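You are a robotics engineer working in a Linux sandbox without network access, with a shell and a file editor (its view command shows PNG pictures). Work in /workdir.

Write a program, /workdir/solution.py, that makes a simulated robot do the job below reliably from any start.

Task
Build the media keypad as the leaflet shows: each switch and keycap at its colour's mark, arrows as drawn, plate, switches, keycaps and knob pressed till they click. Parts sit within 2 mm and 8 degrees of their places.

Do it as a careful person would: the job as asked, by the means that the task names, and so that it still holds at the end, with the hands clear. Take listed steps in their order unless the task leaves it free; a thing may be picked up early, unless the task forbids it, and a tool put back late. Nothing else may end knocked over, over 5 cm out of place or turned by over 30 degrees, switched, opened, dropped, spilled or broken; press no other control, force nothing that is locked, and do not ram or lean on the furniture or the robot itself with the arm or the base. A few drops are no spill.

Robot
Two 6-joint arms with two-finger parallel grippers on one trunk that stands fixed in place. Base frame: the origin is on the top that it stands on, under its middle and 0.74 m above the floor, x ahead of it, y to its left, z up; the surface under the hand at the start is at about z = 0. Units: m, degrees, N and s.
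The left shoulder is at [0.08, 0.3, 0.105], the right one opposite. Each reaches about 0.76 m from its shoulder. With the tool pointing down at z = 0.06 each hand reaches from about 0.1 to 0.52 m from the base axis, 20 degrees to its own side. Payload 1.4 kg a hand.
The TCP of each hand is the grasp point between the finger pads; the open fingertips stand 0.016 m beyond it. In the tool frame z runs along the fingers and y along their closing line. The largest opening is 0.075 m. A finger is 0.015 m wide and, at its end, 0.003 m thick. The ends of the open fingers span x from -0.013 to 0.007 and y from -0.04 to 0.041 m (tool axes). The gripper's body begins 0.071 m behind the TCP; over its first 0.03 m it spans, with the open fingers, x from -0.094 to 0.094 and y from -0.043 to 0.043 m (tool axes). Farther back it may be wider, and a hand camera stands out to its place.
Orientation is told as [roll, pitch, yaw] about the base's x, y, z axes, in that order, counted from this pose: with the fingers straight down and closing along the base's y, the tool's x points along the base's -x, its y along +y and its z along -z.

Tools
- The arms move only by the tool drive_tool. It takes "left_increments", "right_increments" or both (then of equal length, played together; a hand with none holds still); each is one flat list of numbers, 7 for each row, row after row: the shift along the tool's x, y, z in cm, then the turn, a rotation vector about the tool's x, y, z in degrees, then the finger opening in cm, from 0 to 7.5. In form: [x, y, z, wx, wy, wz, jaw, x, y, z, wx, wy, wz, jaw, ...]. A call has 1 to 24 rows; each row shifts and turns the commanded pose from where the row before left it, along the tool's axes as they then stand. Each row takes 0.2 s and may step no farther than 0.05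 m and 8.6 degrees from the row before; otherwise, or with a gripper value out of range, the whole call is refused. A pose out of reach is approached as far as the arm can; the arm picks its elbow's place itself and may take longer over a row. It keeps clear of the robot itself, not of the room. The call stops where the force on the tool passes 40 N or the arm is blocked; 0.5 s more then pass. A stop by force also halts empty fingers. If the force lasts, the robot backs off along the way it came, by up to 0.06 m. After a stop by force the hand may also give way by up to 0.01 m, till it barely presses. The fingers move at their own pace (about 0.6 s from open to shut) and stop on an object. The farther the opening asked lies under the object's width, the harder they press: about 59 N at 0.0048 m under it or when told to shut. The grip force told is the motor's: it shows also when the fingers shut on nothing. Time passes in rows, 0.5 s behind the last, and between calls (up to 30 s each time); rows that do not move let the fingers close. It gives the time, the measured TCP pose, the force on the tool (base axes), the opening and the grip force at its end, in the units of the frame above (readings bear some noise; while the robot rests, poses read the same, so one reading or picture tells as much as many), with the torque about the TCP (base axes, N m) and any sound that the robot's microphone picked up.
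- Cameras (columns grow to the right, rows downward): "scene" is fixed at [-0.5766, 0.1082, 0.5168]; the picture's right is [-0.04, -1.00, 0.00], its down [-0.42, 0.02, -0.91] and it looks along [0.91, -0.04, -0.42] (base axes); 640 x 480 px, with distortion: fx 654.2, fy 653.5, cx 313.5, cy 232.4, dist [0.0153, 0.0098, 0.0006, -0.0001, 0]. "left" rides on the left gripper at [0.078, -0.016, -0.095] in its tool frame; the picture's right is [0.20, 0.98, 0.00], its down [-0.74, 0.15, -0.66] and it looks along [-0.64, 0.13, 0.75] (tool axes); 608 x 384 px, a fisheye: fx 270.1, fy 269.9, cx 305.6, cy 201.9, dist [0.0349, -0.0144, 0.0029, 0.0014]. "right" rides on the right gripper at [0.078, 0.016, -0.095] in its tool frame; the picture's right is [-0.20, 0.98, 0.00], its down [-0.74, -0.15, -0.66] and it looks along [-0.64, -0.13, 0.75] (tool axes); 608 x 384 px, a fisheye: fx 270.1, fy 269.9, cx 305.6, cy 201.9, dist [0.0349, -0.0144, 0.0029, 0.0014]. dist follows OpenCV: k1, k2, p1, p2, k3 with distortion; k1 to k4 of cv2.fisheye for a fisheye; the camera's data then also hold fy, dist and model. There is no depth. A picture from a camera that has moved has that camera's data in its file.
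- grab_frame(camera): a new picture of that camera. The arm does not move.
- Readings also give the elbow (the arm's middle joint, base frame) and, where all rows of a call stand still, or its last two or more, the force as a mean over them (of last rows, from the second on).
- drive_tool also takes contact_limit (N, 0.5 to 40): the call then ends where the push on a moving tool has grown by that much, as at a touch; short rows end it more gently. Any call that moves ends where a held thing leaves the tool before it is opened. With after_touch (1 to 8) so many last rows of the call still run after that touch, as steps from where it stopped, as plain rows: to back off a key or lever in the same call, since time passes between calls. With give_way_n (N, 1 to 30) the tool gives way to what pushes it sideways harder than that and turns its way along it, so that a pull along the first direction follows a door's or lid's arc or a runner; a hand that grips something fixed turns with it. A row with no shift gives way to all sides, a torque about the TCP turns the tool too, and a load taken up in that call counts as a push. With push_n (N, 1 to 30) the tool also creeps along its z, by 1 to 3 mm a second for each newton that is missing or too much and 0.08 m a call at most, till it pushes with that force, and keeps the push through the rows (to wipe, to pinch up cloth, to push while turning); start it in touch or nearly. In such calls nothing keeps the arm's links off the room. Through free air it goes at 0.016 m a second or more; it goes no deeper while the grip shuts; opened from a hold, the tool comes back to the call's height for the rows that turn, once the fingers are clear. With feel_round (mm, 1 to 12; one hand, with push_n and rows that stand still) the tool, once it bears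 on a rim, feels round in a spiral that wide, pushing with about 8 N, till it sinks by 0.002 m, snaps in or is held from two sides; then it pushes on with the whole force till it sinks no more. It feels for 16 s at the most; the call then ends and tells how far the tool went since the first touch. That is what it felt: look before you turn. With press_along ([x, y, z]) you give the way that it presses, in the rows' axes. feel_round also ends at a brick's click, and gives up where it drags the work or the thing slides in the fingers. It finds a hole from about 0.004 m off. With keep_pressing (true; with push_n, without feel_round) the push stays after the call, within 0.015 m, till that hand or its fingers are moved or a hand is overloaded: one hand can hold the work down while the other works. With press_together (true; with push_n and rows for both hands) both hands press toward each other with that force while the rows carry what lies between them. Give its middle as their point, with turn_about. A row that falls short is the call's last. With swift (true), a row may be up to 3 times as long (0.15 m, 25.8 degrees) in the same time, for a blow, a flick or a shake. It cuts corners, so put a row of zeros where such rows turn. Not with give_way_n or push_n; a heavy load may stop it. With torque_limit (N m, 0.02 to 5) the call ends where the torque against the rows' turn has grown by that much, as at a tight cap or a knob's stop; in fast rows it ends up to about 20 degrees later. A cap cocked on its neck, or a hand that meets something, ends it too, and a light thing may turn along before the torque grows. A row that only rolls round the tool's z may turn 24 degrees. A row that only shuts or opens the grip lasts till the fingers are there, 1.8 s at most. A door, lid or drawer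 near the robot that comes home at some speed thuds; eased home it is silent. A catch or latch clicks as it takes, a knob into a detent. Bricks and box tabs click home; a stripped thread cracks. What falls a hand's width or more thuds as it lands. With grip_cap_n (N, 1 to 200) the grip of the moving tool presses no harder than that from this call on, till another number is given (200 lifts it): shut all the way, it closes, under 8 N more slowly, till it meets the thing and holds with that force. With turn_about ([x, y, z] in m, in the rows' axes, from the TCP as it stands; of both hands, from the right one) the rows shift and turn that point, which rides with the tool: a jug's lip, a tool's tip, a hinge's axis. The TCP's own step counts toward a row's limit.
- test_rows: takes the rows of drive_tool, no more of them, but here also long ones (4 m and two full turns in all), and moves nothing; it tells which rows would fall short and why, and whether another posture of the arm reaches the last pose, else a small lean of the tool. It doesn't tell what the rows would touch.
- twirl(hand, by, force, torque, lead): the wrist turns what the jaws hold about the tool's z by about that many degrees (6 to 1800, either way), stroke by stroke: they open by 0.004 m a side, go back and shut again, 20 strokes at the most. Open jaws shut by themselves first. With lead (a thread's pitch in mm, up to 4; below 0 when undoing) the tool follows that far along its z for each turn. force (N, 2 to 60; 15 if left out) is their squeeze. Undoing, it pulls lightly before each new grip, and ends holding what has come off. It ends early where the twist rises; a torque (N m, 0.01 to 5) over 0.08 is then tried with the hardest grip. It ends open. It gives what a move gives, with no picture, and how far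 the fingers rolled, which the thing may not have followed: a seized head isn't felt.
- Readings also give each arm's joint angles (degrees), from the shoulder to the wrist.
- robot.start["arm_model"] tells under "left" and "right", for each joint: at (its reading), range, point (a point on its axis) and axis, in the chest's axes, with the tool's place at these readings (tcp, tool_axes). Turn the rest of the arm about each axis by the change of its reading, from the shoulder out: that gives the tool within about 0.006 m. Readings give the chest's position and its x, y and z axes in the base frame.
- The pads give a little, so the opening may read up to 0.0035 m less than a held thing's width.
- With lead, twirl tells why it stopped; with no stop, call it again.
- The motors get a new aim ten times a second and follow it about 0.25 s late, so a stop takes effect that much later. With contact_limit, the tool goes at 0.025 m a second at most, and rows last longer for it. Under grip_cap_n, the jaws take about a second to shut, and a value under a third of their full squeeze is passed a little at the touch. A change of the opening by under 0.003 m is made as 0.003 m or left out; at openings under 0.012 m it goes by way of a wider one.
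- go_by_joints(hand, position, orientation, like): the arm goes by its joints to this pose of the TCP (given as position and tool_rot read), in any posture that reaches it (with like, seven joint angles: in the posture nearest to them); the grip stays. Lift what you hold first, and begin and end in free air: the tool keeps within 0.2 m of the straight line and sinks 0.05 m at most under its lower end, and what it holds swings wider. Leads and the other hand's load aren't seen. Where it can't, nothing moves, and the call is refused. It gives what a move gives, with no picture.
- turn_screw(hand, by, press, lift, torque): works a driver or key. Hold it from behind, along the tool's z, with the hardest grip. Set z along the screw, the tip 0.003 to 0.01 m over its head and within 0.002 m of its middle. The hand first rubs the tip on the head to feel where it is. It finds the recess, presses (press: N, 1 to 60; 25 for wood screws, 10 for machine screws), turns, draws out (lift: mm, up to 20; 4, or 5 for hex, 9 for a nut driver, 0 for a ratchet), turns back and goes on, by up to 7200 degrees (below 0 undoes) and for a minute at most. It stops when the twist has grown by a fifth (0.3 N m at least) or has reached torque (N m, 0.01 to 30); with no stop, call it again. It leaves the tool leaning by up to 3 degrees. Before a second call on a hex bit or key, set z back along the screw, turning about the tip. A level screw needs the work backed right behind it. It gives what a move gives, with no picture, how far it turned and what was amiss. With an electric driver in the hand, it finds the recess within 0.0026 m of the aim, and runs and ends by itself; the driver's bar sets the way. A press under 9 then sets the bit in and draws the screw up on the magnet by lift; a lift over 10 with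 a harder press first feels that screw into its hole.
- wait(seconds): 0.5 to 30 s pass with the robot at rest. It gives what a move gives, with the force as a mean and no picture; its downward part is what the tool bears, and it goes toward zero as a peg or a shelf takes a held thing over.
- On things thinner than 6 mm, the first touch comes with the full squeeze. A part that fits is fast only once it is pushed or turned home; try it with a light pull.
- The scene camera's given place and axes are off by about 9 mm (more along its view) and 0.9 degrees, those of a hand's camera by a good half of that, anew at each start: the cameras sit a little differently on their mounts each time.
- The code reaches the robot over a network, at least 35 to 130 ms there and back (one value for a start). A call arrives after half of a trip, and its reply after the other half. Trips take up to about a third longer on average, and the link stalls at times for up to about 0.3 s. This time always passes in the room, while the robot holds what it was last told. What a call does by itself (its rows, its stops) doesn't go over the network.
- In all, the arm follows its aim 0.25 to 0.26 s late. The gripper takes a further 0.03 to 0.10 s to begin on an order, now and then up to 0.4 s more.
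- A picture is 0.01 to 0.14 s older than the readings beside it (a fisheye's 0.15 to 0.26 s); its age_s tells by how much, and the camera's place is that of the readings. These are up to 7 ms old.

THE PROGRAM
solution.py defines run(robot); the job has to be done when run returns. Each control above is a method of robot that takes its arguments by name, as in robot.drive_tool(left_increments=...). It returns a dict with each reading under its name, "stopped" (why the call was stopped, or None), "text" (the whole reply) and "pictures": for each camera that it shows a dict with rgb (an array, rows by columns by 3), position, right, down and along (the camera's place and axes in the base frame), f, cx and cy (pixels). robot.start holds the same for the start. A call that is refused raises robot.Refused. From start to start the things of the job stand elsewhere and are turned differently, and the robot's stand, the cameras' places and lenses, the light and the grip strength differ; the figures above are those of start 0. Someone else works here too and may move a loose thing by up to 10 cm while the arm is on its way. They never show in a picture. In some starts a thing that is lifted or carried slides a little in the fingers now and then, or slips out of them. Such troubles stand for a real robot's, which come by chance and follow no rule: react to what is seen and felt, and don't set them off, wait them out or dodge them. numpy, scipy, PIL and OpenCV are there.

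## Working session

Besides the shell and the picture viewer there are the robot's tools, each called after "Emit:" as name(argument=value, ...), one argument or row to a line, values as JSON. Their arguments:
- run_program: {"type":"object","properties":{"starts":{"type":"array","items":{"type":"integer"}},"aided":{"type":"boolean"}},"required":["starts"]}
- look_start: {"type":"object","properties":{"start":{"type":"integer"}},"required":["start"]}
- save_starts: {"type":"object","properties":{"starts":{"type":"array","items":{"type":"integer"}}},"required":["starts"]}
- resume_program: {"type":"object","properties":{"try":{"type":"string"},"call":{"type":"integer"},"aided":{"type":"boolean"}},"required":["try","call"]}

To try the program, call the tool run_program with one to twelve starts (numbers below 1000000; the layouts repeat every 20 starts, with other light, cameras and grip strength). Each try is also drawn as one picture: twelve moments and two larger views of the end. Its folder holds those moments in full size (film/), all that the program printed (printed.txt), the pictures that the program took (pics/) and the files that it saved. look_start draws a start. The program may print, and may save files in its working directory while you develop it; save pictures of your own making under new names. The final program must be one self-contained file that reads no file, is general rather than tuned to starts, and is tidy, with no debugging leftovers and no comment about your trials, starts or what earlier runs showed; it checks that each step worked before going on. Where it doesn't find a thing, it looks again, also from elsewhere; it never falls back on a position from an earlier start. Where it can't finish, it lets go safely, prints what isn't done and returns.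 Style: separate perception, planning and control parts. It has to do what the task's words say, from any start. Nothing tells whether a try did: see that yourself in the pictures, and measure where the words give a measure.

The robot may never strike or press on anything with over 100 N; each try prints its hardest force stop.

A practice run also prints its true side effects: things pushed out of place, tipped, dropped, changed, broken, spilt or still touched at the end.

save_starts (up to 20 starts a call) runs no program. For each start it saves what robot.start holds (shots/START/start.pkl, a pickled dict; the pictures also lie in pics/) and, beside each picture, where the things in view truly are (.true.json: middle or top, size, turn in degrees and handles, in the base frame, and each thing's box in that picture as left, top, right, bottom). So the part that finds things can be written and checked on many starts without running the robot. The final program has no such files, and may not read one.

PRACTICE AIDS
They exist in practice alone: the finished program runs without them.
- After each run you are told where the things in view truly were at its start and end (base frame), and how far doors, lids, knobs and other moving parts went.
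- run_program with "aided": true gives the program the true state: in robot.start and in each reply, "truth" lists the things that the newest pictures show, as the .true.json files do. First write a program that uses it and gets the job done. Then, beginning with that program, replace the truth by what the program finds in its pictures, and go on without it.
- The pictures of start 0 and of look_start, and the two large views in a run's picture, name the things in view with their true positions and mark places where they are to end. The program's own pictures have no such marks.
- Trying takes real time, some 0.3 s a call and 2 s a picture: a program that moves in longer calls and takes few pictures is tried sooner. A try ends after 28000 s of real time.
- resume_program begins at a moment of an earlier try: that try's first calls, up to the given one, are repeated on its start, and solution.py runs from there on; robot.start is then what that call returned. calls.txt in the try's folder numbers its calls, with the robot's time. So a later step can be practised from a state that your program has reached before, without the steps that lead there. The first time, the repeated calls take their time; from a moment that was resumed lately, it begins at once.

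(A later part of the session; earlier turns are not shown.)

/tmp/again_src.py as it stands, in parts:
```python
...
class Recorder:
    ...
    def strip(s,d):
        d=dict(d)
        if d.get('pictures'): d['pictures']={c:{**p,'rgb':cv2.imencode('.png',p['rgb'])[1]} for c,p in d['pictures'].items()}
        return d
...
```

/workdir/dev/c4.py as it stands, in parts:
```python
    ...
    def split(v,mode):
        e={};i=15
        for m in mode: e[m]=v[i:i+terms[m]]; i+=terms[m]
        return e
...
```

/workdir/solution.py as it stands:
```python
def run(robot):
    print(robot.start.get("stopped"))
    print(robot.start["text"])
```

```bash
cd /workdir; cp dev/solution_036.py solution.py
cat > dev/judge.py <<'EOF'
"""judges 'truly, at the end' lines pasted into a file: one line per start, 'N: text'"""
import re,sys,numpy as np
KX=dict(red=-64,yellow=-41,green=-18,blue=5,purple=28)
for line in open(sys.argv[1]):
    if not line.strip(): continue
    name,text=line.split(':',1)
    things={m[0].strip():(np.array(eval(m[1]))*1000,float(m[2])) for m in re.findall(r'([a-z ]+) middle (\[.*?\]), turned (-?[\d.]+)',text)}
    c,yaw=things['keypad case']; a=np.radians(yaw); ex=np.array([np.cos(a),np.sin(a)])
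    want={'circuit board':(0,25,360),'switch plate':(0,19,360),'volume knob':(58,31,0)}
    for k,x in KX.items():
        want[k+' key switch']=(x,23,90); want[k+' keycap']=(x,34,90 if k in('red','purple') else 360)
    worst=[0,0,0]; unseen=[]
    for k,(x,z,sym) in want.items():
        if k not in things: unseen.append(k); continue
        p,t=things[k]
        e=[np.linalg.norm(p[:2]-c[:2]-x*ex),abs(p[2]-z),abs((t-yaw+sym/2)%sym-sym/2) if sym else 0]
        worst=np.maximum(worst,e)
    print(name,'worst xy %.1f mm, z %.0f mm, turn %.0f deg'%tuple(worst),'not listed:',unseen)
EOF
cat > dev/ends_036.txt <<'EOF'
202: keypad case middle [0.318, 0.135, 0.012], turned -65.0 degrees; circuit board middle [0.318, 0.135, 0.025], turned -65.0 degrees; switch plate middle [0.318, 0.135, 0.019], turned -65.0 degrees; blue key switch middle [0.32, 0.13, 0.023], turned 24.0 degrees; purple key switch middle [0.33, 0.11, 0.023], turned 25.0 degrees; red keycap middle [0.292, 0.193, 0.034], turned 25.0 degrees; yellow keycap middle [0.301, 0.172, 0.034], turned -65.0 degrees; green keycap middle [0.311, 0.151, 0.034], turned -66.0 degrees; blue keycap middle [0.32, 0.13, 0.034], turned -66.0 degrees; purple keycap middle [0.33, 0.11, 0.034], turned -156.0 degrees; volume knob middle [0.342, 0.082, 0.031], turned 55.0 degrees
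203: keypad case middle [0.298, 0.229, 0.012], turned -25.0 degrees; circuit board middle [0.298, 0.229, 0.025], turned -26.0 degrees; switch plate middle [0.298, 0.229, 0.019], turned -25.0 degrees; red key switch middle [0.24, 0.256, 0.023], turned 155.0 degrees; purple key switch middle [0.324, 0.217, 0.023], turned -25.0 degrees; red keycap middle [0.24, 0.256, 0.034], turned -115.0 degrees; yellow keycap middle [0.261, 0.246, 0.034], turned -24.0 degrees; green keycap middle [0.282, 0.237, 0.034], turned -25.0 degrees; blue keycap middle [0.303, 0.227, 0.034], turned -25.0 degrees; purple keycap middle [0.324, 0.217, 0.034], turned 155.0 degrees; volume knob middle [0.35, 0.204, 0.031], turned -79.0 degrees
204: keypad case middle [0.385, 0.205, 0.012], turned 134.0 degrees; circuit board middle [0.385, 0.205, 0.025], turned 134.0 degrees; switch plate middle [0.385, 0.205, 0.019], turned 135.0 degrees; red key switch middle [0.43, 0.159, 0.023], turned -136.0 degrees; yellow key switch middle [0.414, 0.176, 0.023], turned 135.0 degrees; green key switch middle [0.398, 0.192, 0.023], turned -47.0 degrees; blue key switch middle [0.382, 0.208, 0.023], turned -46.0 degrees; purple key switch middle [0.365, 0.225, 0.023], turned -45.0 degrees; red keycap middle [0.43, 0.159, 0.034], turned -45.0 degrees; yellow keycap middle [0.414, 0.176, 0.034], turned 135.0 degrees; green keycap middle [0.398, 0.192, 0.034], turned 135.0 degrees; blue keycap middle [0.382, 0.208, 0.034], turned 135.0 degrees; purple keycap middle [0.365, 0.225, 0.034], turned 135.0 degrees; volume knob middle [0.344, 0.246, 0.031], turned 130.0 degrees
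205: keypad case middle [0.352, -0.171, 0.012], turned -170.0 degrees; circuit board middle [0.352, -0.171, 0.025], turned -170.0 degrees; switch plate middle [0.352, -0.171, 0.019], turned -170.0 degrees; red key switch middle [0.415, -0.16, 0.023], turned 100.0 degrees; yellow key switch middle [0.392, -0.164, 0.023], turned 100.0 degrees; green key switch middle [0.37, -0.168, 0.023], turned -171.0 degrees; blue key switch middle [0.347, -0.171, 0.023], turned -81.0 degrees; purple key switch middle [0.324, -0.175, 0.023], turned 98.0 degrees; red keycap middle [0.415, -0.16, 0.034], turned -171.0 degrees; yellow keycap middle [0.392, -0.164, 0.034], turned -171.0 degrees; green keycap middle [0.37, -0.168, 0.034], turned -170.0 degrees; blue keycap middle [0.347, -0.171, 0.034], turned -171.0 degrees; purple keycap middle [0.324, -0.175, 0.034], turned 99.0 degrees; volume knob middle [0.295, -0.181, 0.031], turned 85.0 degrees
206: keypad case middle [0.389, 0.093, 0.012], turned 117.0 degrees; circuit board middle [0.389, 0.093, 0.025], turned 117.0 degrees; switch plate middle [0.389, 0.093, 0.019], turned 117.0 degrees; red key switch middle [0.418, 0.036, 0.023], turned -63.0 degrees; yellow key switch middle [0.408, 0.057, 0.023], turned -63.0 degrees; green key switch middle [0.397, 0.077, 0.023], turned -62.0 degrees; blue key switch middle [0.387, 0.098, 0.023], turned 117.0 degrees; purple key switch middle [0.376, 0.118, 0.023], turned -62.0 degrees; red keycap middle [0.418, 0.036, 0.034], turned -152.0 degrees; yellow keycap middle [0.408, 0.057, 0.034], turned 118.0 degrees; green keycap middle [0.397, 0.077, 0.034], turned 117.0 degrees; blue keycap middle [0.387, 0.098, 0.034], turned 118.0 degrees; purple keycap middle [0.376, 0.118, 0.034], turned -152.0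 degrees; volume knob middle [0.363, 0.144, 0.031], turned -119.0 degrees
207: keypad case middle [0.414, -0.042, 0.012], turned 115.0 degrees; circuit board middle [0.414, -0.043, 0.025], turned 115.0 degrees; switch plate middle [0.414, -0.042, 0.019], turned 115.0 degrees; red key switch middle [0.441, -0.1, 0.023], turned 24.0 degrees; yellow key switch middle [0.431, -0.079, 0.023], turned -65.0 degrees; green key switch middle [0.422, -0.059, 0.023], turned 25.0 degrees; blue key switch middle [0.412, -0.038, 0.023], turned -156.0 degrees; purple key switch middle [0.402, -0.017, 0.023], turned -155.0 degrees; red keycap middle [0.441, -0.1, 0.034], turned 115.0 degrees; yellow keycap middle [0.431, -0.079, 0.034], turned 114.0 degrees; green keycap middle [0.422, -0.059, 0.034], turned 115.0 degrees; blue keycap middle [0.412, -0.038, 0.034], turned 114.0 degrees; purple keycap middle [0.402, -0.017, 0.034], turned 25.0 degrees; volume knob middle [0.389, 0.01, 0.031], turned -157.0 degrees
208: keypad case middle [0.338, -0.114, 0.012], turned 15.0 degrees; circuit board middle [0.337, -0.114, 0.025], turned 15.0 degrees; switch plate middle [0.338, -0.114, 0.019], turned 15.0 degrees; red key switch middle [0.276, -0.13, 0.023], turned 13.0 degrees; yellow key switch middle [0.298, -0.124, 0.023], turned -75.0 degrees; green key switch middle [0.32, -0.119, 0.023], turned 105.0 degrees; blue key switch middle [0.343, -0.113, 0.023], turned 14.0 degrees; purple key switch middle [0.365, -0.107, 0.023], turned -76.0 degrees; red keycap middle [0.276, -0.13, 0.034], turned 14.0 degrees; yellow keycap middle [0.298, -0.124, 0.034], turned 14.0 degrees; green keycap middle [0.32, -0.119, 0.034], turned 14.0 degrees; blue keycap middle [0.343, -0.113, 0.034], turned 14.0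 degrees; purple keycap middle [0.365, -0.107, 0.034], turned -75.0 degrees; volume knob middle [0.393, -0.1, 0.031], turned 119.0 degrees
209: keypad case middle [0.331, 0.039, 0.012], turned 123.0 degrees; circuit board middle [0.331, 0.039, 0.025], turned 123.0 degrees; switch plate middle [0.331, 0.039, 0.019], turned 123.0 degrees; red key switch middle [0.366, -0.015, 0.023], turned -56.0 degrees; yellow key switch middle [0.354, 0.004, 0.023], turned 123.0 degrees; green key switch middle [0.341, 0.024, 0.023], turned -58.0 degrees; blue key switch middle [0.329, 0.043, 0.023], turned 33.0 degrees; purple key switch middle [0.316, 0.062, 0.023], turned -147.0 degrees; red keycap middle [0.366, -0.015, 0.034], turned 123.0 degrees; yellow keycap middle [0.354, 0.004, 0.034], turned 123.0 degrees; green keycap middle [0.341, 0.024, 0.034], turned 123.0 degrees; blue keycap middle [0.329, 0.043, 0.034], turned 122.0 degrees; purple keycap middle [0.316, 0.062, 0.034], turned -147.0 degrees; volume knob middle [0.299, 0.088, 0.031], turned -146.0 degrees
210: keypad case middle [0.276, 0.043, 0.012], turned 15.0 degrees; circuit board middle [0.276, 0.044, 0.025], turned 15.0 degrees; switch plate middle [0.276, 0.043, 0.019], turned 15.0 degrees; red key switch middle [0.214, 0.027, 0.023], turned 104.0 degrees; yellow key switch middle [0.237, 0.033, 0.023], turned 14.0 degrees; green key switch middle [0.259, 0.039, 0.023], turned -75.0 degrees; blue key switch middle [0.281, 0.044, 0.023], turned -165.0 degrees; purple key switch middle [0.303, 0.05, 0.023], turned 15.0 degrees; red keycap middle [0.214, 0.027, 0.034], turned 16.0 degrees; yellow keycap middle [0.237, 0.033, 0.034], turned 15.0 degrees; green keycap middle [0.259, 0.039, 0.034], turned 15.0 degrees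; blue keycap middle [0.281, 0.044, 0.034], turned 16.0 degrees; purple keycap middle [0.303, 0.05, 0.034], turned 105.0 degrees; volume knob middle [0.332, 0.059, 0.031], turned -20.0 degrees
211: keypad case middle [0.386, 0.094, 0.012], turned -29.0 degrees; circuit board middle [0.386, 0.094, 0.025], turned -30.0 degrees; switch plate middle [0.386, 0.094, 0.019], turned -29.0 degrees; red key switch middle [0.331, 0.126, 0.023], turned -120.0 degrees; yellow key switch middle [0.351, 0.115, 0.023], turned -29.0 degrees; green key switch middle [0.371, 0.103, 0.023], turned -29.0 degrees; blue key switch middle [0.391, 0.092, 0.023], turned -29.0 degrees; purple key switch middle [0.411, 0.081, 0.023], turned -30.0 degrees; red keycap middle [0.331, 0.126, 0.034], turned -29.0 degrees; yellow keycap middle [0.351, 0.115, 0.034], turned -28.0 degrees; green keycap middle [0.371, 0.103, 0.034], turned -28.0 degrees; blue keycap middle [0.391, 0.092, 0.034], turned -29.0 degrees; purple keycap middle [0.411, 0.081, 0.034], turned -120.0 degrees; volume knob middle [0.436, 0.066, 0.031], turned 148.0 degrees
212: keypad case middle [0.365, 0.137, 0.012], turned -128.0 degrees; circuit board middle [0.365, 0.138, 0.025], turned -128.0 degrees; switch plate middle [0.365, 0.137, 0.019], turned -128.0 degrees; purple key switch middle [0.348, 0.115, 0.023], turned 142.0 degrees; red keycap middle [0.404, 0.188, 0.034], turned 142.0 degrees; yellow keycap middle [0.39, 0.17, 0.034], turned -128.0 degrees; green keycap middle [0.376, 0.152, 0.034], turned -128.0 degrees; blue keycap middle [0.362, 0.133, 0.034], turned -128.0 degrees; purple keycap middle [0.348, 0.115, 0.034], turned 142.0 degrees; volume knob middle [0.329, 0.092, 0.031], turned -98.0 degrees
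213: keypad case middle [0.361, 0.101, 0.012], turned 105.0 degrees; circuit board middle [0.36, 0.102, 0.025], turned 105.0 degrees; switch plate middle [0.361, 0.101, 0.019], turned 105.0 degrees; red key switch middle [0.377, 0.039, 0.023], turned 105.0 degrees; yellow key switch middle [0.371, 0.062, 0.023], turned -74.0 degrees; green key switch middle [0.365, 0.084, 0.023], turned -75.0 degrees; blue key switch middle [0.359, 0.106, 0.023], turned 15.0 degrees; purple key switch middle [0.353, 0.128, 0.023], turned -165.0 degrees; red keycap middle [0.377, 0.039, 0.034], turned 16.0 degrees; yellow keycap middle [0.371, 0.062, 0.034], turned 104.0 degrees; green keycap middle [0.365, 0.084, 0.034], turned 105.0 degrees; blue keycap middle [0.359, 0.106, 0.034], turned 105.0 degrees; purple keycap middle [0.353, 0.128, 0.034], turned -166.0 degrees; volume knob middle [0.345, 0.158, 0.031], turned -94.0 degrees
EOF
python dev/judge.py dev/ends_036.txt
cat > dev/lastpics.py <<'EOF'
"""contact sheet of the last hand picture of each try of a batch"""
import sys,glob,cv2,numpy as np
tiles=[]
for d in sorted(glob.glob(f'/workdir/runs/{sys.argv[1]}_start*')):
    fs=sorted(glob.glob(d+'/pics/*.png'),key=lambda f:int(f.split('/')[-1].split('_')[0]))
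    im=cv2.imread(fs[-1])[40:360,90:530].copy()
    cv2.putText(im,d.split('start')[-1],(5,20),0,0.7,(0,255,255),2); tiles.append(im)
while len(tiles)%3: tiles.append(tiles[0]*0)
cv2.imwrite('/workdir/v/last.png',np.vstack([np.hstack(tiles[i:i+3]) for i in range(0,len(tiles),3)]))
EOF
python dev/lastpics.py 036; ls v | head -50 | tr '\n' ' '; cmp solution.py runs/036_start212/solution.py && echo restored
```

```text
202 worst xy 1.0 mm, z 0 mm, turn 1 deg not listed: ['red key switch', 'yellow key switch', 'green key switch']
203 worst xy 0.7 mm, z 0 mm, turn 1 deg not listed: ['yellow key switch', 'green key switch', 'blue key switch']
204 worst xy 1.0 mm, z 0 mm, turn 1 deg not listed: []
205 worst xy 1.0 mm, z 0 mm, turn 2 deg not listed: []
206 worst xy 0.8 mm, z 0 mm, turn 1 deg not listed: []
207 worst xy 1.0 mm, z 0 mm, turn 1 deg not listed: []
208 worst xy 1.4 mm, z 0 mm, turn 2 deg not listed: []
209 worst xy 0.9 mm, z 0 mm, turn 1 deg not listed: []
210 worst xy 1.0 mm, z 0 mm, turn 1 deg not listed: []
211 worst xy 1.4 mm, z 0 mm, turn 1 deg not listed: []
212 worst xy 1.0 mm, z 0 mm, turn 0 deg not listed: ['red key switch', 'yellow key switch', 'green key switch', 'blue key switch']
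213 worst xy 1.4 mm, z 0 mm, turn 1 deg not listed: []
a.png b.png last.png leaf.png sc0.png sc1.png sc2.png sc3.png sc4.png restored
```

View /workdir/v/last.png

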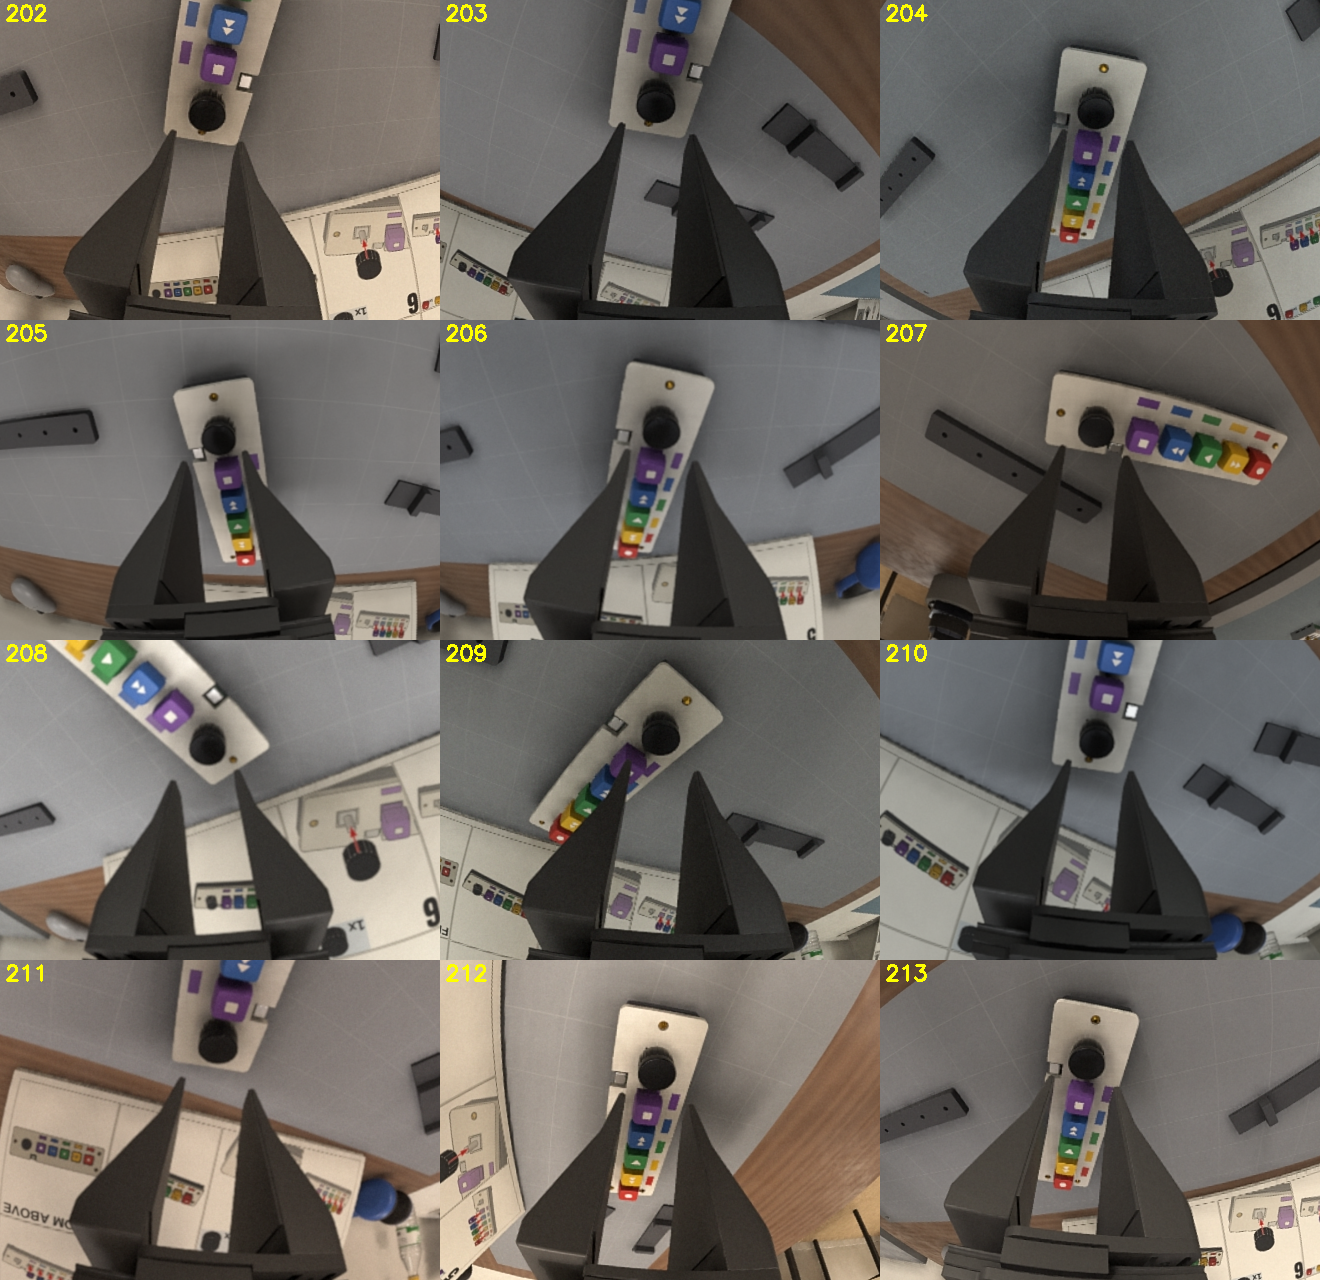

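View /workdir/v/leaf.png

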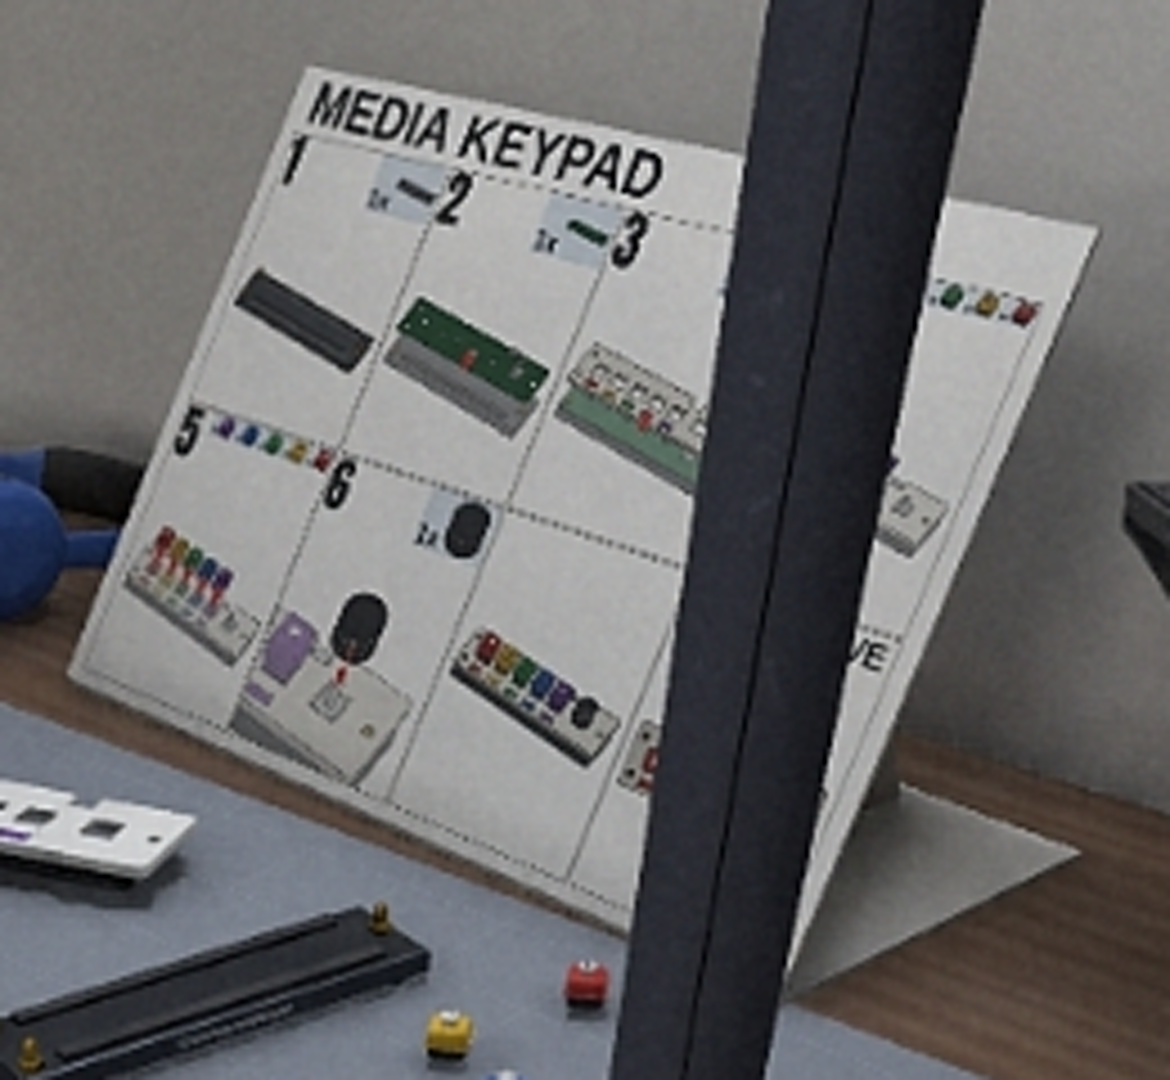

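```bash
cd /workdir; cat dev/hooks.py | head -90; cat dev/st.py | head -50; ls runs/028_start* -d; ls runs/028_start*/rec.pkl | wc -l
```

```text
import pickle as _pk, time as _time
np.set_printoptions(suppress=True,linewidth=200,precision=2)
TRUTH={}
class Recorder:
    def __init__(s,robot):
        s.robot=robot; s.start=robot.start; s.Refused=robot.Refused; s.log=[('start',{},s.strip(robot.start))]; s.now=0
        s.offline=getattr(robot,'offline',False) is True
        s.out=None if s.offline else open('notes.txt','w')
        TRUTH.update({t['name']:t for t in robot.start.get('truth') or []})
    def strip(s,d):
        d=dict(d)
        if d.get('pictures'): d['pictures']={c:{**p,'rgb':cv2.imencode('.png',p['rgb'])[1]} for c,p in d['pictures'].items()}
        return d
    def __getattr__(s,name):
        def call(**kw):
            try: d=getattr(s.robot,name)(**kw)
            except s.Refused as e:
                s.log.append((name,kw,{'refused':str(e)})); note('REFUSED',name,str(e)[:200]); raise
            s.log.append((name,kw,d if s.offline else s.strip(d))); s.now=d.get('time',s.now); return d
        return call
    def save(s):
        if not s.offline: _pk.dump(s.log,open('rec.pkl','wb')); s.out.close()
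REC=[None]; QUIET=[0]
def note(*a):
    r=REC[0]
    if r and len(r.log)<=QUIET[0]: return
    print('[%d %.0f]'%(len(r.log)-1,r.now) if r else '',*[round(float(x),2) if isinstance(x,(float,np.floating)) else x for x in a],file=r.out if r else None,flush=True)
SEEN=set()
def note_reply(arm,d):
    extra=[l for l in d['text'].split('\n') if l.strip() and not l.startswith(('time','left_','right_','chest','left joints','right joints','truth','No picture'))]
    extra=[l for l in extra if not('so far' in l and (l in SEEN or SEEN.add(l)))]
    if extra or d['stopped']: note('TEXT',d['stopped'],' | '.join(extra)[:400])
def note_picture(arm,d):
    TRUTH.update({t['name']:t for t in d.get('truth') or []})
def run(robot):
    import traceback
    REC[0]=r=Recorder(robot); t0=_time.process_time()
    try: main(r)
    except Exception:
        if r.offline: raise
        print(traceback.format_exc()[-1500:])
    finally: r.save(); print('cpu',round(_time.process_time()-t0),'calls',len(r.log))
FITS=[]
def note_fit(hand,view,part,fit,m,rarity=0):
    r=REC[0]
    if r and r.offline: FITS.append((len(r.log)-1,part.name,view,fit,m))
    note('   fit',part.name,'len %.0f sup %.2f like %.2f m %.1f'%(fit.length,fit.support,getattr(fit,"likeness",0),m),"r%.2f"%rarity if rarity else "")
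JOB=[None]; GUESSES=[]
def tr(n):
    t=TRUTH.get(n); return t and '%s yaw %d tilt %d'%(np.round(np.array(t['centre'])*1000),t['yaw'],t.get('tilt',0))
def yaw_of(f): return np.degrees(np.arctan2(f[1,0],f[0,0]))
def note_found(part): note('FOUND',part.name,part.pose[:3,3].round(1),'yaw %.0f tilt %.0f'%(yaw_of(part.pose),tilt(part.pose)),'| true',tr(part.name))
def note_guesses(look,blob,results):
    r=REC[0]
    if r and r.offline: GUESSES.append((len(r.log)-1,look,blob,results))
    note('   guess',blob and '%s %s a%.0f d%.0f'%(blob.tone,blob.at(8)[:2].round(),blob.area,blob.distance),*['%s %.2f s%.2f y%.0f t%.0f;'%(p.name.split()[-1],f,ft.support,yaw_of(look.camera@ft.pose),tilt(look.camera@ft.pose)) for f,p,ft in results[:4]])
def tw(t): return np.r_[t[:3],t[3:]/DEG].round(1)
def note_held(leg,part): note('HELD',part.name,leg.arm.opening,tw(twist_between(inverse(leg.grasp),part.frame)))
def note_try(job,leg,part,offset,entered): note('TRY',part.name,offset.round(1),entered,tw(twist_between(leg.seat,inverse(job.keypad.pose)@part.pose)),'F',leg.arm.force)
def note_seated(part,seen,miss): note('SEATED',part.name,seen,tw(miss),tr(part.name))
ARROWS=[]
def note_arrow(part,distance,facing,scores):
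    ARROWS.append((part.name,distance,facing,scores)); note('   arrow',part.name,'d%.0f f%.2f'%(distance,facing),np.round(scores,2))
def note_leaflet(l,best): note('LEAFLET',l.frame is not None and (l.frame[:2,3].round(),round(yaw_of(l.frame)),'centre',apply(l.frame,(96,0,0))[:2].round()),best,'| true',tr('leaflet'))
"""statistics of grips and insertions: python st.py 018"""
import sys,re,glob,numpy as np,collections
np.set_printoptions(suppress=True,precision=1,linewidth=200)
def kind(s): return 'sw' if 'key switch' in s else 'cap' if 'keycap' in s else 'plate' if 'plate' in s else 'board' if 'board' in s else 'knob'
H=collections.defaultdict(list); T=collections.defaultdict(list); N=collections.defaultdict(list); S=collections.defaultdict(list)
vec=lambda s:[np.array(x.split(),float) for x in re.findall(r'\[([^\[\]]*)\]',s)[1:]]
for f in sorted(sum((glob.glob(f'/workdir/runs/{r}_start*/notes.txt') for r in sys.argv[1:]),[])):
    tries=[]
    for l in open(f):
        if ' HELD ' in l: H[kind(l)].append(vec(l)[0])
        if ' TRY ' in l: tries.append((vec(l)[0],vec(l)[1],'True' in l))
        if ' SEATED ' in l:
            k=kind(l); N[k].append(len(tries)); S[k].append(vec(l)[0])
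            T[k]+=[(i==len(tries)-1,*t) for i,t in enumerate(tries)]; tries=[]
        if ' HITCH ' in l or 'STOPOVER' in l: tries=[]
for k in H:
    a=np.array(H[k]); print(k,'held mean',a.mean(0),'sd',a.std(0),'z range',a[:,2].min(),a[:,2].max())
    print('   tries',sorted(collections.Counter(N[k]).items()),'seated sd',np.std(S[k],0))
    for last in (True,False):
        a=np.array([t[2] for t in T[k] if t[0]==last]); o=np.array([t[1] for t in T[k] if t[0]==last])
        if len(a): print('   last' if last else '   miss',len(a),'z pct',np.percentile(a[:,2],[0,10,50,90,100]),'xy-offset rms',np.sqrt(((a[:,:2]-o)**2).mean(0)))
runs/028_start160
runs/028_start162
runs/028_start163
runs/028_start164
runs/028_start165
runs/028_start166
runs/028_start167
runs/028_start168
runs/028_start170
runs/028_start173
runs/028_start177
runs/028_start178
12
```

Emit:
run_program(
  starts=[214,215,216,217,218,219,220,221],
)

```text
start 214: the program ran to its end; ended at 912 s after 673 calls; force stops 0; side effects: none; picture: runs/039_start214/film.png
truly, at the start (base frame, m): keypad case middle [0.254, 0.052, 0.012], turned -174.0 degrees; circuit board middle [0.251, 0.199, 0.02], turned 88.0 degrees; switch plate middle [0.308, 0.268, 0.016], turned -79.0 degrees; red key switch middle [0.356, -0.239, 0.014], turned -98.0 degrees; yellow key switch middle [0.371, -0.138, 0.014], turned -98.0 degrees; green key switch middle [0.179, -0.302, 0.009], turned 79.0 degrees; blue key switch middle [0.182, -0.032, 0.009], turned 18.0 degrees; purple key switch middle [0.361, -0.205, 0.014], turned -98.0 degrees; red keycap middle [0.249, -0.129, 0.006], turned -17.0 degrees; yellow keycap middle [0.163, -0.184, 0.006], turned -105.0 degrees; green keycap middle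 [0.305, -0.157, 0.006], turned 15.0 degrees; blue keycap middle [0.365, -0.357, 0.006], turned 163.0 degrees; purple keycap middle [0.244, -0.196, 0.006], turned -128.0 degrees; volume knob middle [0.247, -0.028, 0.008], turned 63.0 degrees; plate rest middle [0.308, 0.268, 0.007], turned -79.0 degrees; switch holder middle [0.361, -0.205, 0.004], turned -98.0 degrees
truly, at the end (base frame, m): keypad case middle [0.254, 0.052, 0.012], turned -174.0 degrees; circuit board middle [0.254, 0.052, 0.025], turned -174.0 degrees; switch plate middle [0.327, 0.272, 0.015], turned -81.0 degrees; red key switch middle [0.356, -0.239, 0.014], turned -98.0 degrees; yellow key switch middle [0.371, -0.138, 0.014], turned -98.0 degrees; green key switch middle [0.179, -0.302, 0.009], turned 79.0 degrees; blue key switch middle [0.182, -0.032, 0.009], turned 18.0 degrees; purple key switch middle [0.361, -0.205, 0.014], turned -98.0 degrees; red keycap middle [0.249, -0.129, 0.006], turned -17.0 degrees; yellow keycap middle [0.163, -0.184, 0.006], turned -105.0 degrees; green keycap middle [0.305, -0.157, 0.006], turned 15.0 degrees; blue keycap middle [0.365, -0.357, 0.006], turned 163.0 degrees; purple keycap middle [0.244, -0.196, 0.006], turned -128.0 degrees; volume knob middle [0.247, -0.028, 0.008], turned 63.0 degrees; board rest middle [0.219, 0.251, 0.007], turned -80.0 degrees; plate rest middle [0.308, 0.268, 0.007], turned -79.0 degrees
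Trying again: the circuit board slipped out of the fingers.
Trying again: the switch plate does not lie as it did.
Trying again: the hand does not get down to the switch plate.
Trying again: the hand does not get down to the switch plate.
Trying again: the hand does not get down to the switch plate.
Trying again: the hand does not get down to the switch plate.
Trying again: the hand does not get down to the switch plate.
Trying again: the hand does not get down to the switch plate.
Trying again: the hand does not get down to the switch plate.
Trying again: the hand does not get down to the switch plate.
Trying again: the hand does not get down to the switch plate.
Trying again: there is no way to bring the switch plate to its place.
Trying again: the hand does not get down to the switch plate.
Trying again: the hand does not get down to the switch plate.
Trying again: the hand does not get down to the switch plate.
Trying again: the hand does not get down to the switch plate.
Trying again: the hand does not get down to the switch plate.
Trying again: the hand does not get down to the switch plate.
Trying again: the hand does not get down to the switch plate.
Trying again: there is no way to bring the switch plate to its place.
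Trying again: the hand does not get down to the switch plate.
Trying again: the hand does not get down to the switch plate.
Trying again: the hand does not get down to the switch plate.
Trying again: the hand does not get down to the switch plate.
Trying again: the hand does not get down to the switch plate.
Trying again: the hand does not get down to the switch plate.
Trying again: the hand does not get down to the switch plate.
Trying again: the hand does not get down to the switch plate.
Trying again: the hand does not get down to the switch plate.
Trying again: the hand does not get down to the switch plate.
Trying again: there is no way to bring the switch plate to its place.
Not finished: the switch plate could not be mounted; the switch plate is not mounted; the red key switch is not mounted; the yellow key switch is not mounted; the green key switch is not mounted; the blue key switch is not mounted; the purple key switch is not mounted; the red keycap is not mounted; the yellow keycap is not mounted; the green keycap is not mounted; the blue keycap is not mounted; the purple keycap is not mounted; the volume knob is not mounted.

start 215: the program ran to its end; ended at 714 s after 624 calls; force stops 0; side effects: none; picture: runs/039_start215/film.png
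truly, at the start (base frame, m): keypad case middle [0.29, -0.115, 0.012], turned -42.0 degrees; circuit board middle [0.204, -0.146, 0.01], turned -39.0 degrees; switch plate middle [0.226, 0.107, 0.016], turned -29.0 degrees; red key switch middle [0.484, -0.114, 0.009], turned -129.0 degrees; yellow key switch middle [0.355, -0.047, 0.009], turned -153.0 degrees; green key switch middle [0.523, -0.31, 0.014], turned -45.0 degrees; blue key switch middle [0.457, -0.031, 0.009], turned -75.0 degrees; purple key switch middle [0.474, -0.262, 0.014], turned -45.0 degrees; red keycap middle [0.336, -0.319, 0.006], turned 50.0 degrees; yellow keycap middle [0.363, -0.392, 0.006], turned 106.0 degrees; green keycap middle [0.39, -0.245, 0.006], turned 151.0 degrees; blue keycap middle [0.409, -0.443, 0.006], turned -15.0 degrees; purple keycap middle [0.377, -0.338, 0.006], turned 113.0 degrees; volume knob middle [0.371, 0.01, 0.008], turned -160.0 degrees; switch holder middle [0.474, -0.262, 0.004], turned -45.0 degrees; headphones middle [0.245, 0.434, 0.037], turned -57.0 degrees
truly, at the end (base frame, m): keypad case middle [0.29, -0.116, 0.012], turned -42.0 degrees; circuit board middle [0.289, -0.116, 0.025], turned -42.0 degrees; switch plate middle [0.29, -0.116, 0.019], turned -42.0 degrees; red key switch middle [0.242, -0.073, 0.023], turned -131.0 degrees; yellow key switch middle [0.259, -0.088, 0.023], turned -132.0 degrees; green key switch middle [0.276, -0.104, 0.023], turned -42.0 degrees; blue key switch middle [0.293, -0.119, 0.023], turned -42.0 degrees; purple key switch middle [0.31, -0.134, 0.023], turned 139.0 degrees; red keycap middle [0.242, -0.073, 0.034], turned -42.0 degrees; yellow keycap middle [0.259, -0.088, 0.034], turned -42.0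 degrees; green keycap middle [0.276, -0.104, 0.034], turned -42.0 degrees; blue keycap middle [0.293, -0.119, 0.034], turned -42.0 degrees; purple keycap middle [0.31, -0.134, 0.034], turned 48.0 degrees; volume knob middle [0.332, -0.154, 0.031], turned 1.0 degrees; headphones middle [0.245, 0.434, 0.037], turned -57.0 degrees; plate rest middle [0.226, 0.107, 0.007], turned -29.0 degrees
The keypad is built.

start 216: the program ran to its end; ended at 813 s after 693 calls; force stops 0; side effects: none; picture: runs/039_start216/film.png
truly, at the start (base frame, m): keypad case middle [0.256, 0.178, 0.012], turned 106.0 degrees; circuit board middle [0.381, 0.41, 0.018], turned 128.0 degrees; switch plate middle [0.526, 0.168, 0.016], turned -136.0 degrees; red key switch middle [0.226, -0.147, 0.009], turned 54.0 degrees; yellow key switch middle [0.289, -0.061, 0.009], turned -129.0 degrees; green key switch middle [0.044, -0.133, 0.009], turned 36.0 degrees; blue key switch middle [0.186, -0.026, 0.014], turned -135.0 degrees; purple key switch middle [0.26, -0.104, 0.009], turned 175.0 degrees; red keycap middle [0.142, 0.077, 0.006], turned 166.0 degrees; yellow keycap middle [0.07, -0.083, 0.006], turned -111.0 degrees; green keycap middle [0.18, 0.049, 0.006], turned 156.0 degrees; blue keycap middle [-0.05, -0.068, 0.006], turned -9.0 degrees; purple keycap middle [0.123, 0.126, 0.006], turned 65.0 degrees; volume knob middle [0.354, 0.039, 0.008], turned -118.0 degrees; board rest middle [0.33, 0.351, 0.007], turned -154.0 degrees; computer mouse middle [0.272, -0.421, 0.019], turned -120.0 degrees
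truly, at the end (base frame, m): keypad case middle [0.256, 0.178, 0.012], turned 106.0 degrees; circuit board middle [0.256, 0.178, 0.025], turned 106.0 degrees; switch plate middle [0.256, 0.178, 0.019], turned 106.0 degrees; red key switch middle [0.274, 0.116, 0.023], turned 17.0 degrees; yellow key switch middle [0.267, 0.138, 0.023], turned 106.0 degrees; green key switch middle [0.261, 0.16, 0.023], turned 105.0 degrees; blue key switch middle [0.255, 0.183, 0.023], turned -163.0 degrees; purple key switch middle [0.249, 0.205, 0.023], turned 107.0 degrees; red keycap middle [0.274, 0.116, 0.034], turned -73.0 degrees; yellow keycap middle [0.267, 0.138, 0.034], turned 106.0 degrees; green keycap middle [0.261, 0.16, 0.034], turned 106.0 degrees; blue keycap middle [0.255, 0.183, 0.034], turned 106.0 degrees; purple keycap middle [0.249, 0.205, 0.034], turned 106.0 degrees; volume knob middle [0.24, 0.234, 0.031], turned 100.0 degrees; computer mouse middle [0.272, -0.421, 0.019], turned -120.0 degrees; board rest middle [0.33, 0.351, 0.007], turned -154.0 degrees
The keypad is built.

start 217: the program ran to its end; ended at 976 s after 808 calls; force stops 0; side effects: none; picture: runs/039_start217/film.png
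truly, at the start (base frame, m): keypad case middle [0.427, 0.112, 0.012], turned 92.0 degrees; switch plate middle [0.362, 0.341, 0.016], turned -62.0 degrees; red key switch middle [0.411, -0.169, 0.009], turned 84.0 degrees; yellow key switch middle [0.275, 0.15, 0.009], turned -98.0 degrees; green key switch middle [0.369, -0.196, 0.009], turned -33.0 degrees; blue key switch middle [0.364, 0.05, 0.009], turned 165.0 degrees; purple key switch middle [0.366, 0.002, 0.009], turned 97.0 degrees; yellow keycap middle [0.358, -0.129, 0.006], turned 17.0 degrees; green keycap middle [0.301, 0.116, 0.006], turned 93.0 degrees; volume knob middle [0.422, -0.038, 0.008], turned 105.0 degrees; plate rest middle [0.362, 0.341, 0.007], turned -62.0 degrees; leaflet middle [0.579, 0.194, 0.133], turned -93.0 degrees; board rest middle [0.23, 0.359, 0.007], turned -90.0 degrees; computer mouse middle [0.64, -0.256, 0.019], turned -75.0 degrees; switch holder middle [0.3, -0.071, 0.004], turned -90.0 degrees; headphones middle [0.63, 0.584, 0.037], turned -102.0 degrees
truly, at the end (base frame, m): keypad case middle [0.427, 0.113, 0.012], turned 92.0 degrees; circuit board middle [0.427, 0.113, 0.025], turned 92.0 degrees; switch plate middle [0.427, 0.113, 0.019], turned 92.0 degrees; red key switch middle [0.429, 0.049, 0.023], turned -180.0 degrees; yellow key switch middle [0.429, 0.072, 0.023], turned 1.0 degrees; green key switch middle [0.428, 0.095, 0.023], turned 2.0 degrees; blue key switch middle [0.427, 0.118, 0.023], turned 3.0 degrees; purple key switch middle [0.427, 0.141, 0.023], turned -88.0 degrees; red keycap middle [0.429, 0.049, 0.034], turned 93.0 degrees; yellow keycap middle [0.429, 0.072, 0.034], turned 93.0 degrees; green keycap middle [0.428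, 0.095, 0.034], turned 92.0 degrees; blue keycap middle [0.427, 0.118, 0.034], turned 93.0 degrees; purple keycap middle [0.427, 0.141, 0.034], turned -87.0 degrees; volume knob middle [0.425, 0.171, 0.031], turned -64.0 degrees; board rest middle [0.23, 0.359, 0.007], turned -90.0 degrees; plate rest middle [0.362, 0.341, 0.007], turned -62.0 degrees
The keypad is built.

start 218: the program ran to its end; ended at 790 s after 672 calls; force stops 0; side effects: none; picture: runs/039_start218/film.png
truly, at the start (base frame, m): keypad case middle [0.318, 0.272, 0.012], turned -166.0 degrees; circuit board middle [0.153, 0.466, 0.013], turned -20.0 degrees; switch plate middle [0.339, 0.474, 0.016], turned -91.0 degrees; red key switch middle [0.451, 0.01, 0.009], turned -80.0 degrees; yellow key switch middle [0.374, 0.154, 0.009], turned -7.0 degrees; green key switch middle [0.389, -0.006, 0.009], turned -130.0 degrees; blue key switch middle [0.335, 0.189, 0.009], turned -39.0 degrees; purple key switch middle [0.356, 0.104, 0.009], turned -109.0 degrees; red keycap middle [0.238, 0.094, 0.006], turned -78.0 degrees; yellow keycap middle [0.157, 0.023, 0.006], turned -77.0 degrees; green keycap middle [0.144, 0.18, 0.006], turned 92.0 degrees; blue keycap middle [0.306, -0.106, 0.006], turned -52.0 degrees; purple keycap middle [0.201, 0.031, 0.006], turned -94.0 degrees; volume knob middle [0.429, 0.188, 0.008], turned 170.0 degrees; leaflet middle [0.611, 0.258, 0.133], turned -90.0 degrees; plate rest middle [0.339, 0.474, 0.007], turned -91.0 degrees
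truly, at the end (base frame, m): keypad case middle [0.318, 0.272, 0.012], turned -166.0 degrees; circuit board middle [0.317, 0.273, 0.025], turned -166.0 degrees; switch plate middle [0.318, 0.272, 0.019], turned -166.0 degrees; purple key switch middle [0.29, 0.266, 0.023], turned -166.0 degrees; red keycap middle [0.38, 0.288, 0.034], turned -165.0 degrees; yellow keycap middle [0.357, 0.282, 0.034], turned -165.0 degrees; green keycap middle [0.335, 0.277, 0.034], turned -166.0 degrees; blue keycap middle [0.313, 0.271, 0.034], turned -166.0 degrees; purple keycap middle [0.29, 0.266, 0.034], turned 15.0 degrees; volume knob middle [0.261, 0.259, 0.031], turned 116.0 degrees; board rest middle [0.194, 0.44, 0.007], turned -101.0 degrees; plate rest middle [0.339, 0.474, 0.007], turned -91.0 degrees; switch holder middle [0.3, 0.029, 0.004], turned -90.0 degrees; leaflet middle [0.611, 0.258, 0.133], turned -90.0 degrees
Trying again: the circuit board does not lie as it did.
The keypad is built.

start 219: the program ran to its end; ended at 991 s after 887 calls; force stops 0; side effects: none; picture: runs/039_start219/film.png
truly, at the start (base frame, m): keypad case middle [0.227, -0.217, 0.012], turned 52.0 degrees; circuit board middle [0.282, -0.018, 0.01], turned 111.0 degrees; switch plate middle [0.171, -0.021, 0.016], turned -36.0 degrees; red key switch middle [0.514, -0.25, 0.009], turned -43.0 degrees; yellow key switch middle [0.36, -0.262, 0.009], turned 98.0 degrees; green key switch middle [0.519, -0.43, 0.009], turned 38.0 degrees; blue key switch middle [0.535, -0.187, 0.009], turned -100.0 degrees; purple key switch middle [0.474, -0.333, 0.014], turned -45.0 degrees; red keycap middle [0.368, -0.427, 0.006], turned 3.0 degrees;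 yellow keycap middle [0.333, -0.394, 0.006], turned -74.0 degrees; green keycap middle [0.296, -0.257, 0.006], turned 1.0 degrees; blue keycap middle [0.419, -0.492, 0.006], turned -16.0 degrees; purple keycap middle [0.401, -0.339, 0.006], turned 164.0 degrees; volume knob middle [0.412, -0.229, 0.008], turned 41.0 degrees; switch holder middle [0.474, -0.333, 0.004], turned -45.0 degrees; headphones middle [0.245, 0.363, 0.037], turned -57.0 degrees
truly, at the end (base frame, m): keypad case middle [0.227, -0.216, 0.012], turned 52.0 degrees; circuit board middle [0.227, -0.217, 0.025], turned 52.0 degrees; switch plate middle [0.227, -0.216, 0.019], turned 51.0 degrees; red key switch middle [0.187, -0.266, 0.023], turned -129.0 degrees; yellow key switch middle [0.202, -0.248, 0.023], turned 51.0 degrees; green key switch middle [0.216, -0.231, 0.023], turned 141.0 degrees; blue key switch middle [0.23, -0.213, 0.023], turned 51.0 degrees; purple key switch middle [0.245, -0.195, 0.023], turned 51.0 degrees; red keycap middle [0.187, -0.266, 0.034], turned 51.0 degrees; yellow keycap middle [0.202, -0.248, 0.034], turned 51.0 degrees; green keycap middle [0.216, -0.231, 0.034], turned 50.0 degrees; blue keycap middle [0.23, -0.213, 0.034], turned 51.0 degrees; purple keycap middle [0.245, -0.195, 0.034], turned -129.0 degrees; volume knob middle [0.263, -0.172, 0.031], turned 81.0 degrees; headphones middle [0.245, 0.363, 0.037], turned -57.0 degrees; board rest middle [0.121, -0.078, 0.007], turned -45.0 degrees
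Trying again: the right hand does not follow its aim.
Trying again: the right hand does not follow its aim.
Trying again: the right hand does not follow its aim.
The keypad is built.

start 220: the program ran to its end; ended at 829 s after 696 calls; force stops 0; side effects: none; picture: runs/039_start220/film.png
truly, at the start (base frame, m): keypad case middle [0.371, 0.094, 0.012], turned -58.0 degrees; circuit board middle [0.298, 0.303, 0.01], turned -109.0 degrees; switch plate middle [0.521, 0.183, 0.016], turned -116.0 degrees; red key switch middle [0.372, -0.048, 0.009], turned 75.0 degrees; yellow key switch middle [0.336, 0.007, 0.009], turned -16.0 degrees; green key switch middle [0.2, -0.087, 0.009], turned -148.0 degrees; blue key switch middle [0.293, -0.009, 0.009], turned -56.0 degrees; purple key switch middle [0.156, 0.024, 0.009], turned 88.0 degrees; red keycap middle [0.139, 0.121, 0.006], turned -179.0 degrees; yellow keycap middle [0.035, 0.092, 0.006], turned -155.0 degrees; green keycap middle [0.213, 0.157, 0.006], turned -26.0 degrees; blue keycap middle [0.171, -0.167, 0.006], turned 175.0 degrees; purple keycap middle [0.202, 0.06, 0.006], turned -126.0 degrees; volume knob middle [0.278, 0.076, 0.008], turned -132.0 degrees; board rest middle [0.473, 0.297, 0.007], turned -153.0 degrees; computer mouse middle [0.272, -0.421, 0.019], turned -120.0 degrees
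truly, at the end (base frame, m): keypad case middle [0.371, 0.093, 0.012], turned -58.0 degrees; circuit board middle [0.371, 0.094, 0.025], turned -58.0 degrees; switch plate middle [0.371, 0.093, 0.019], turned -58.0 degrees; red key switch middle [0.338, 0.148, 0.023], turned 32.0 degrees; yellow key switch middle [0.35, 0.128, 0.023], turned 32.0 degrees; green key switch middle [0.362, 0.109, 0.023], turned 121.0 degrees; blue key switch middle [0.374, 0.089, 0.023], turned -58.0 degrees; purple key switch middle [0.386, 0.07, 0.023], turned 32.0 degrees; red keycap middle [0.338, 0.148, 0.034], turned -148.0 degrees; yellow keycap middle [0.35, 0.128, 0.034], turned -58.0 degrees; green keycap middle [0.362, 0.109, 0.034], turned -58.0 degrees; blue keycap middle [0.374, 0.089, 0.034], turned -58.0 degrees; purple keycap middle [0.386, 0.07, 0.034], turned 122.0 degrees; volume knob middle [0.402, 0.045, 0.031], turned 150.0 degrees; computer mouse middle [0.272, -0.421, 0.019], turned -120.0 degrees; switch holder middle [0.162, -0.05, 0.004], turned -135.0 degrees
Trying again: the green key switch does not lie as it did.
The keypad is built.

start 221: the program ran to its end; ended at 815 s after 676 calls; force stops 0; side effects: none; picture: runs/039_start221/film.png
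truly, at the start (base frame, m): keypad case middle [0.322, 0.419, 0.012], turned 95.0 degrees; circuit board middle [0.405, 0.045, 0.01], turned -134.0 degrees; switch plate middle [0.542, 0.308, 0.016], turned -129.0 degrees; red key switch middle [0.217, -0.132, 0.009], turned -70.0 degrees; yellow key switch middle [0.268, 0.081, 0.009], turned 179.0 degrees; green key switch middle [0.258, -0.146, 0.009], turned -144.0 degrees; blue key switch middle [0.312, -0.063, 0.009], turned 32.0 degrees; purple key switch middle [0.197, -0.015, 0.014], turned -135.0 degrees; red keycap middle [0.305, 0.057, 0.006], turned 98.0 degrees; yellow keycap middle [0.184, -0.086, 0.006], turned -142.0 degrees; green keycap middle [0.172, 0.092, 0.006], turned -32.0 degrees; blue keycap middle [0.106, -0.09, 0.006], turned 109.0 degrees; purple keycap middle [0.092, 0.002, 0.006], turned 83.0 degrees; volume knob middle [0.291, 0.117, 0.008], turned -123.0 degrees; board rest middle [0.452, 0.339, 0.007], turned -135.0 degrees; computer mouse middle [0.307, -0.386, 0.019], turned -120.0 degrees
truly, at the end (base frame, m): keypad case middle [0.322, 0.42, 0.012], turned 95.0 degrees; circuit board middle [0.321, 0.42, 0.025], turned 95.0 degrees; switch plate middle [0.322, 0.42, 0.019], turned 95.0 degrees; red keycap middle [0.327, 0.356, 0.034], turned 6.0 degrees; yellow keycap middle [0.325, 0.379, 0.034], turned 96.0 degrees; green keycap middle [0.323, 0.402, 0.034], turned 95.0 degrees; blue keycap middle [0.322, 0.425, 0.034], turned 95.0 degrees; purple keycap middle [0.32, 0.447, 0.034], turned -176.0 degrees; volume knob middle [0.317, 0.478, 0.031], turned -40.0 degrees; computer mouse middle [0.307, -0.386, 0.019], turned -120.0 degrees; board rest middle [0.452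, 0.339, 0.007], turned -135.0 degrees; switch holder middle [0.197, -0.014, 0.004], turned -135.0 degrees; plate rest middle [0.542, 0.308, 0.007], turned -129.0 degrees; leaflet middle [0.536, -0.11, 0.133], turned -130.0 degrees
Trying again: the green key switch does not lie as it did.
The keypad is built.
```

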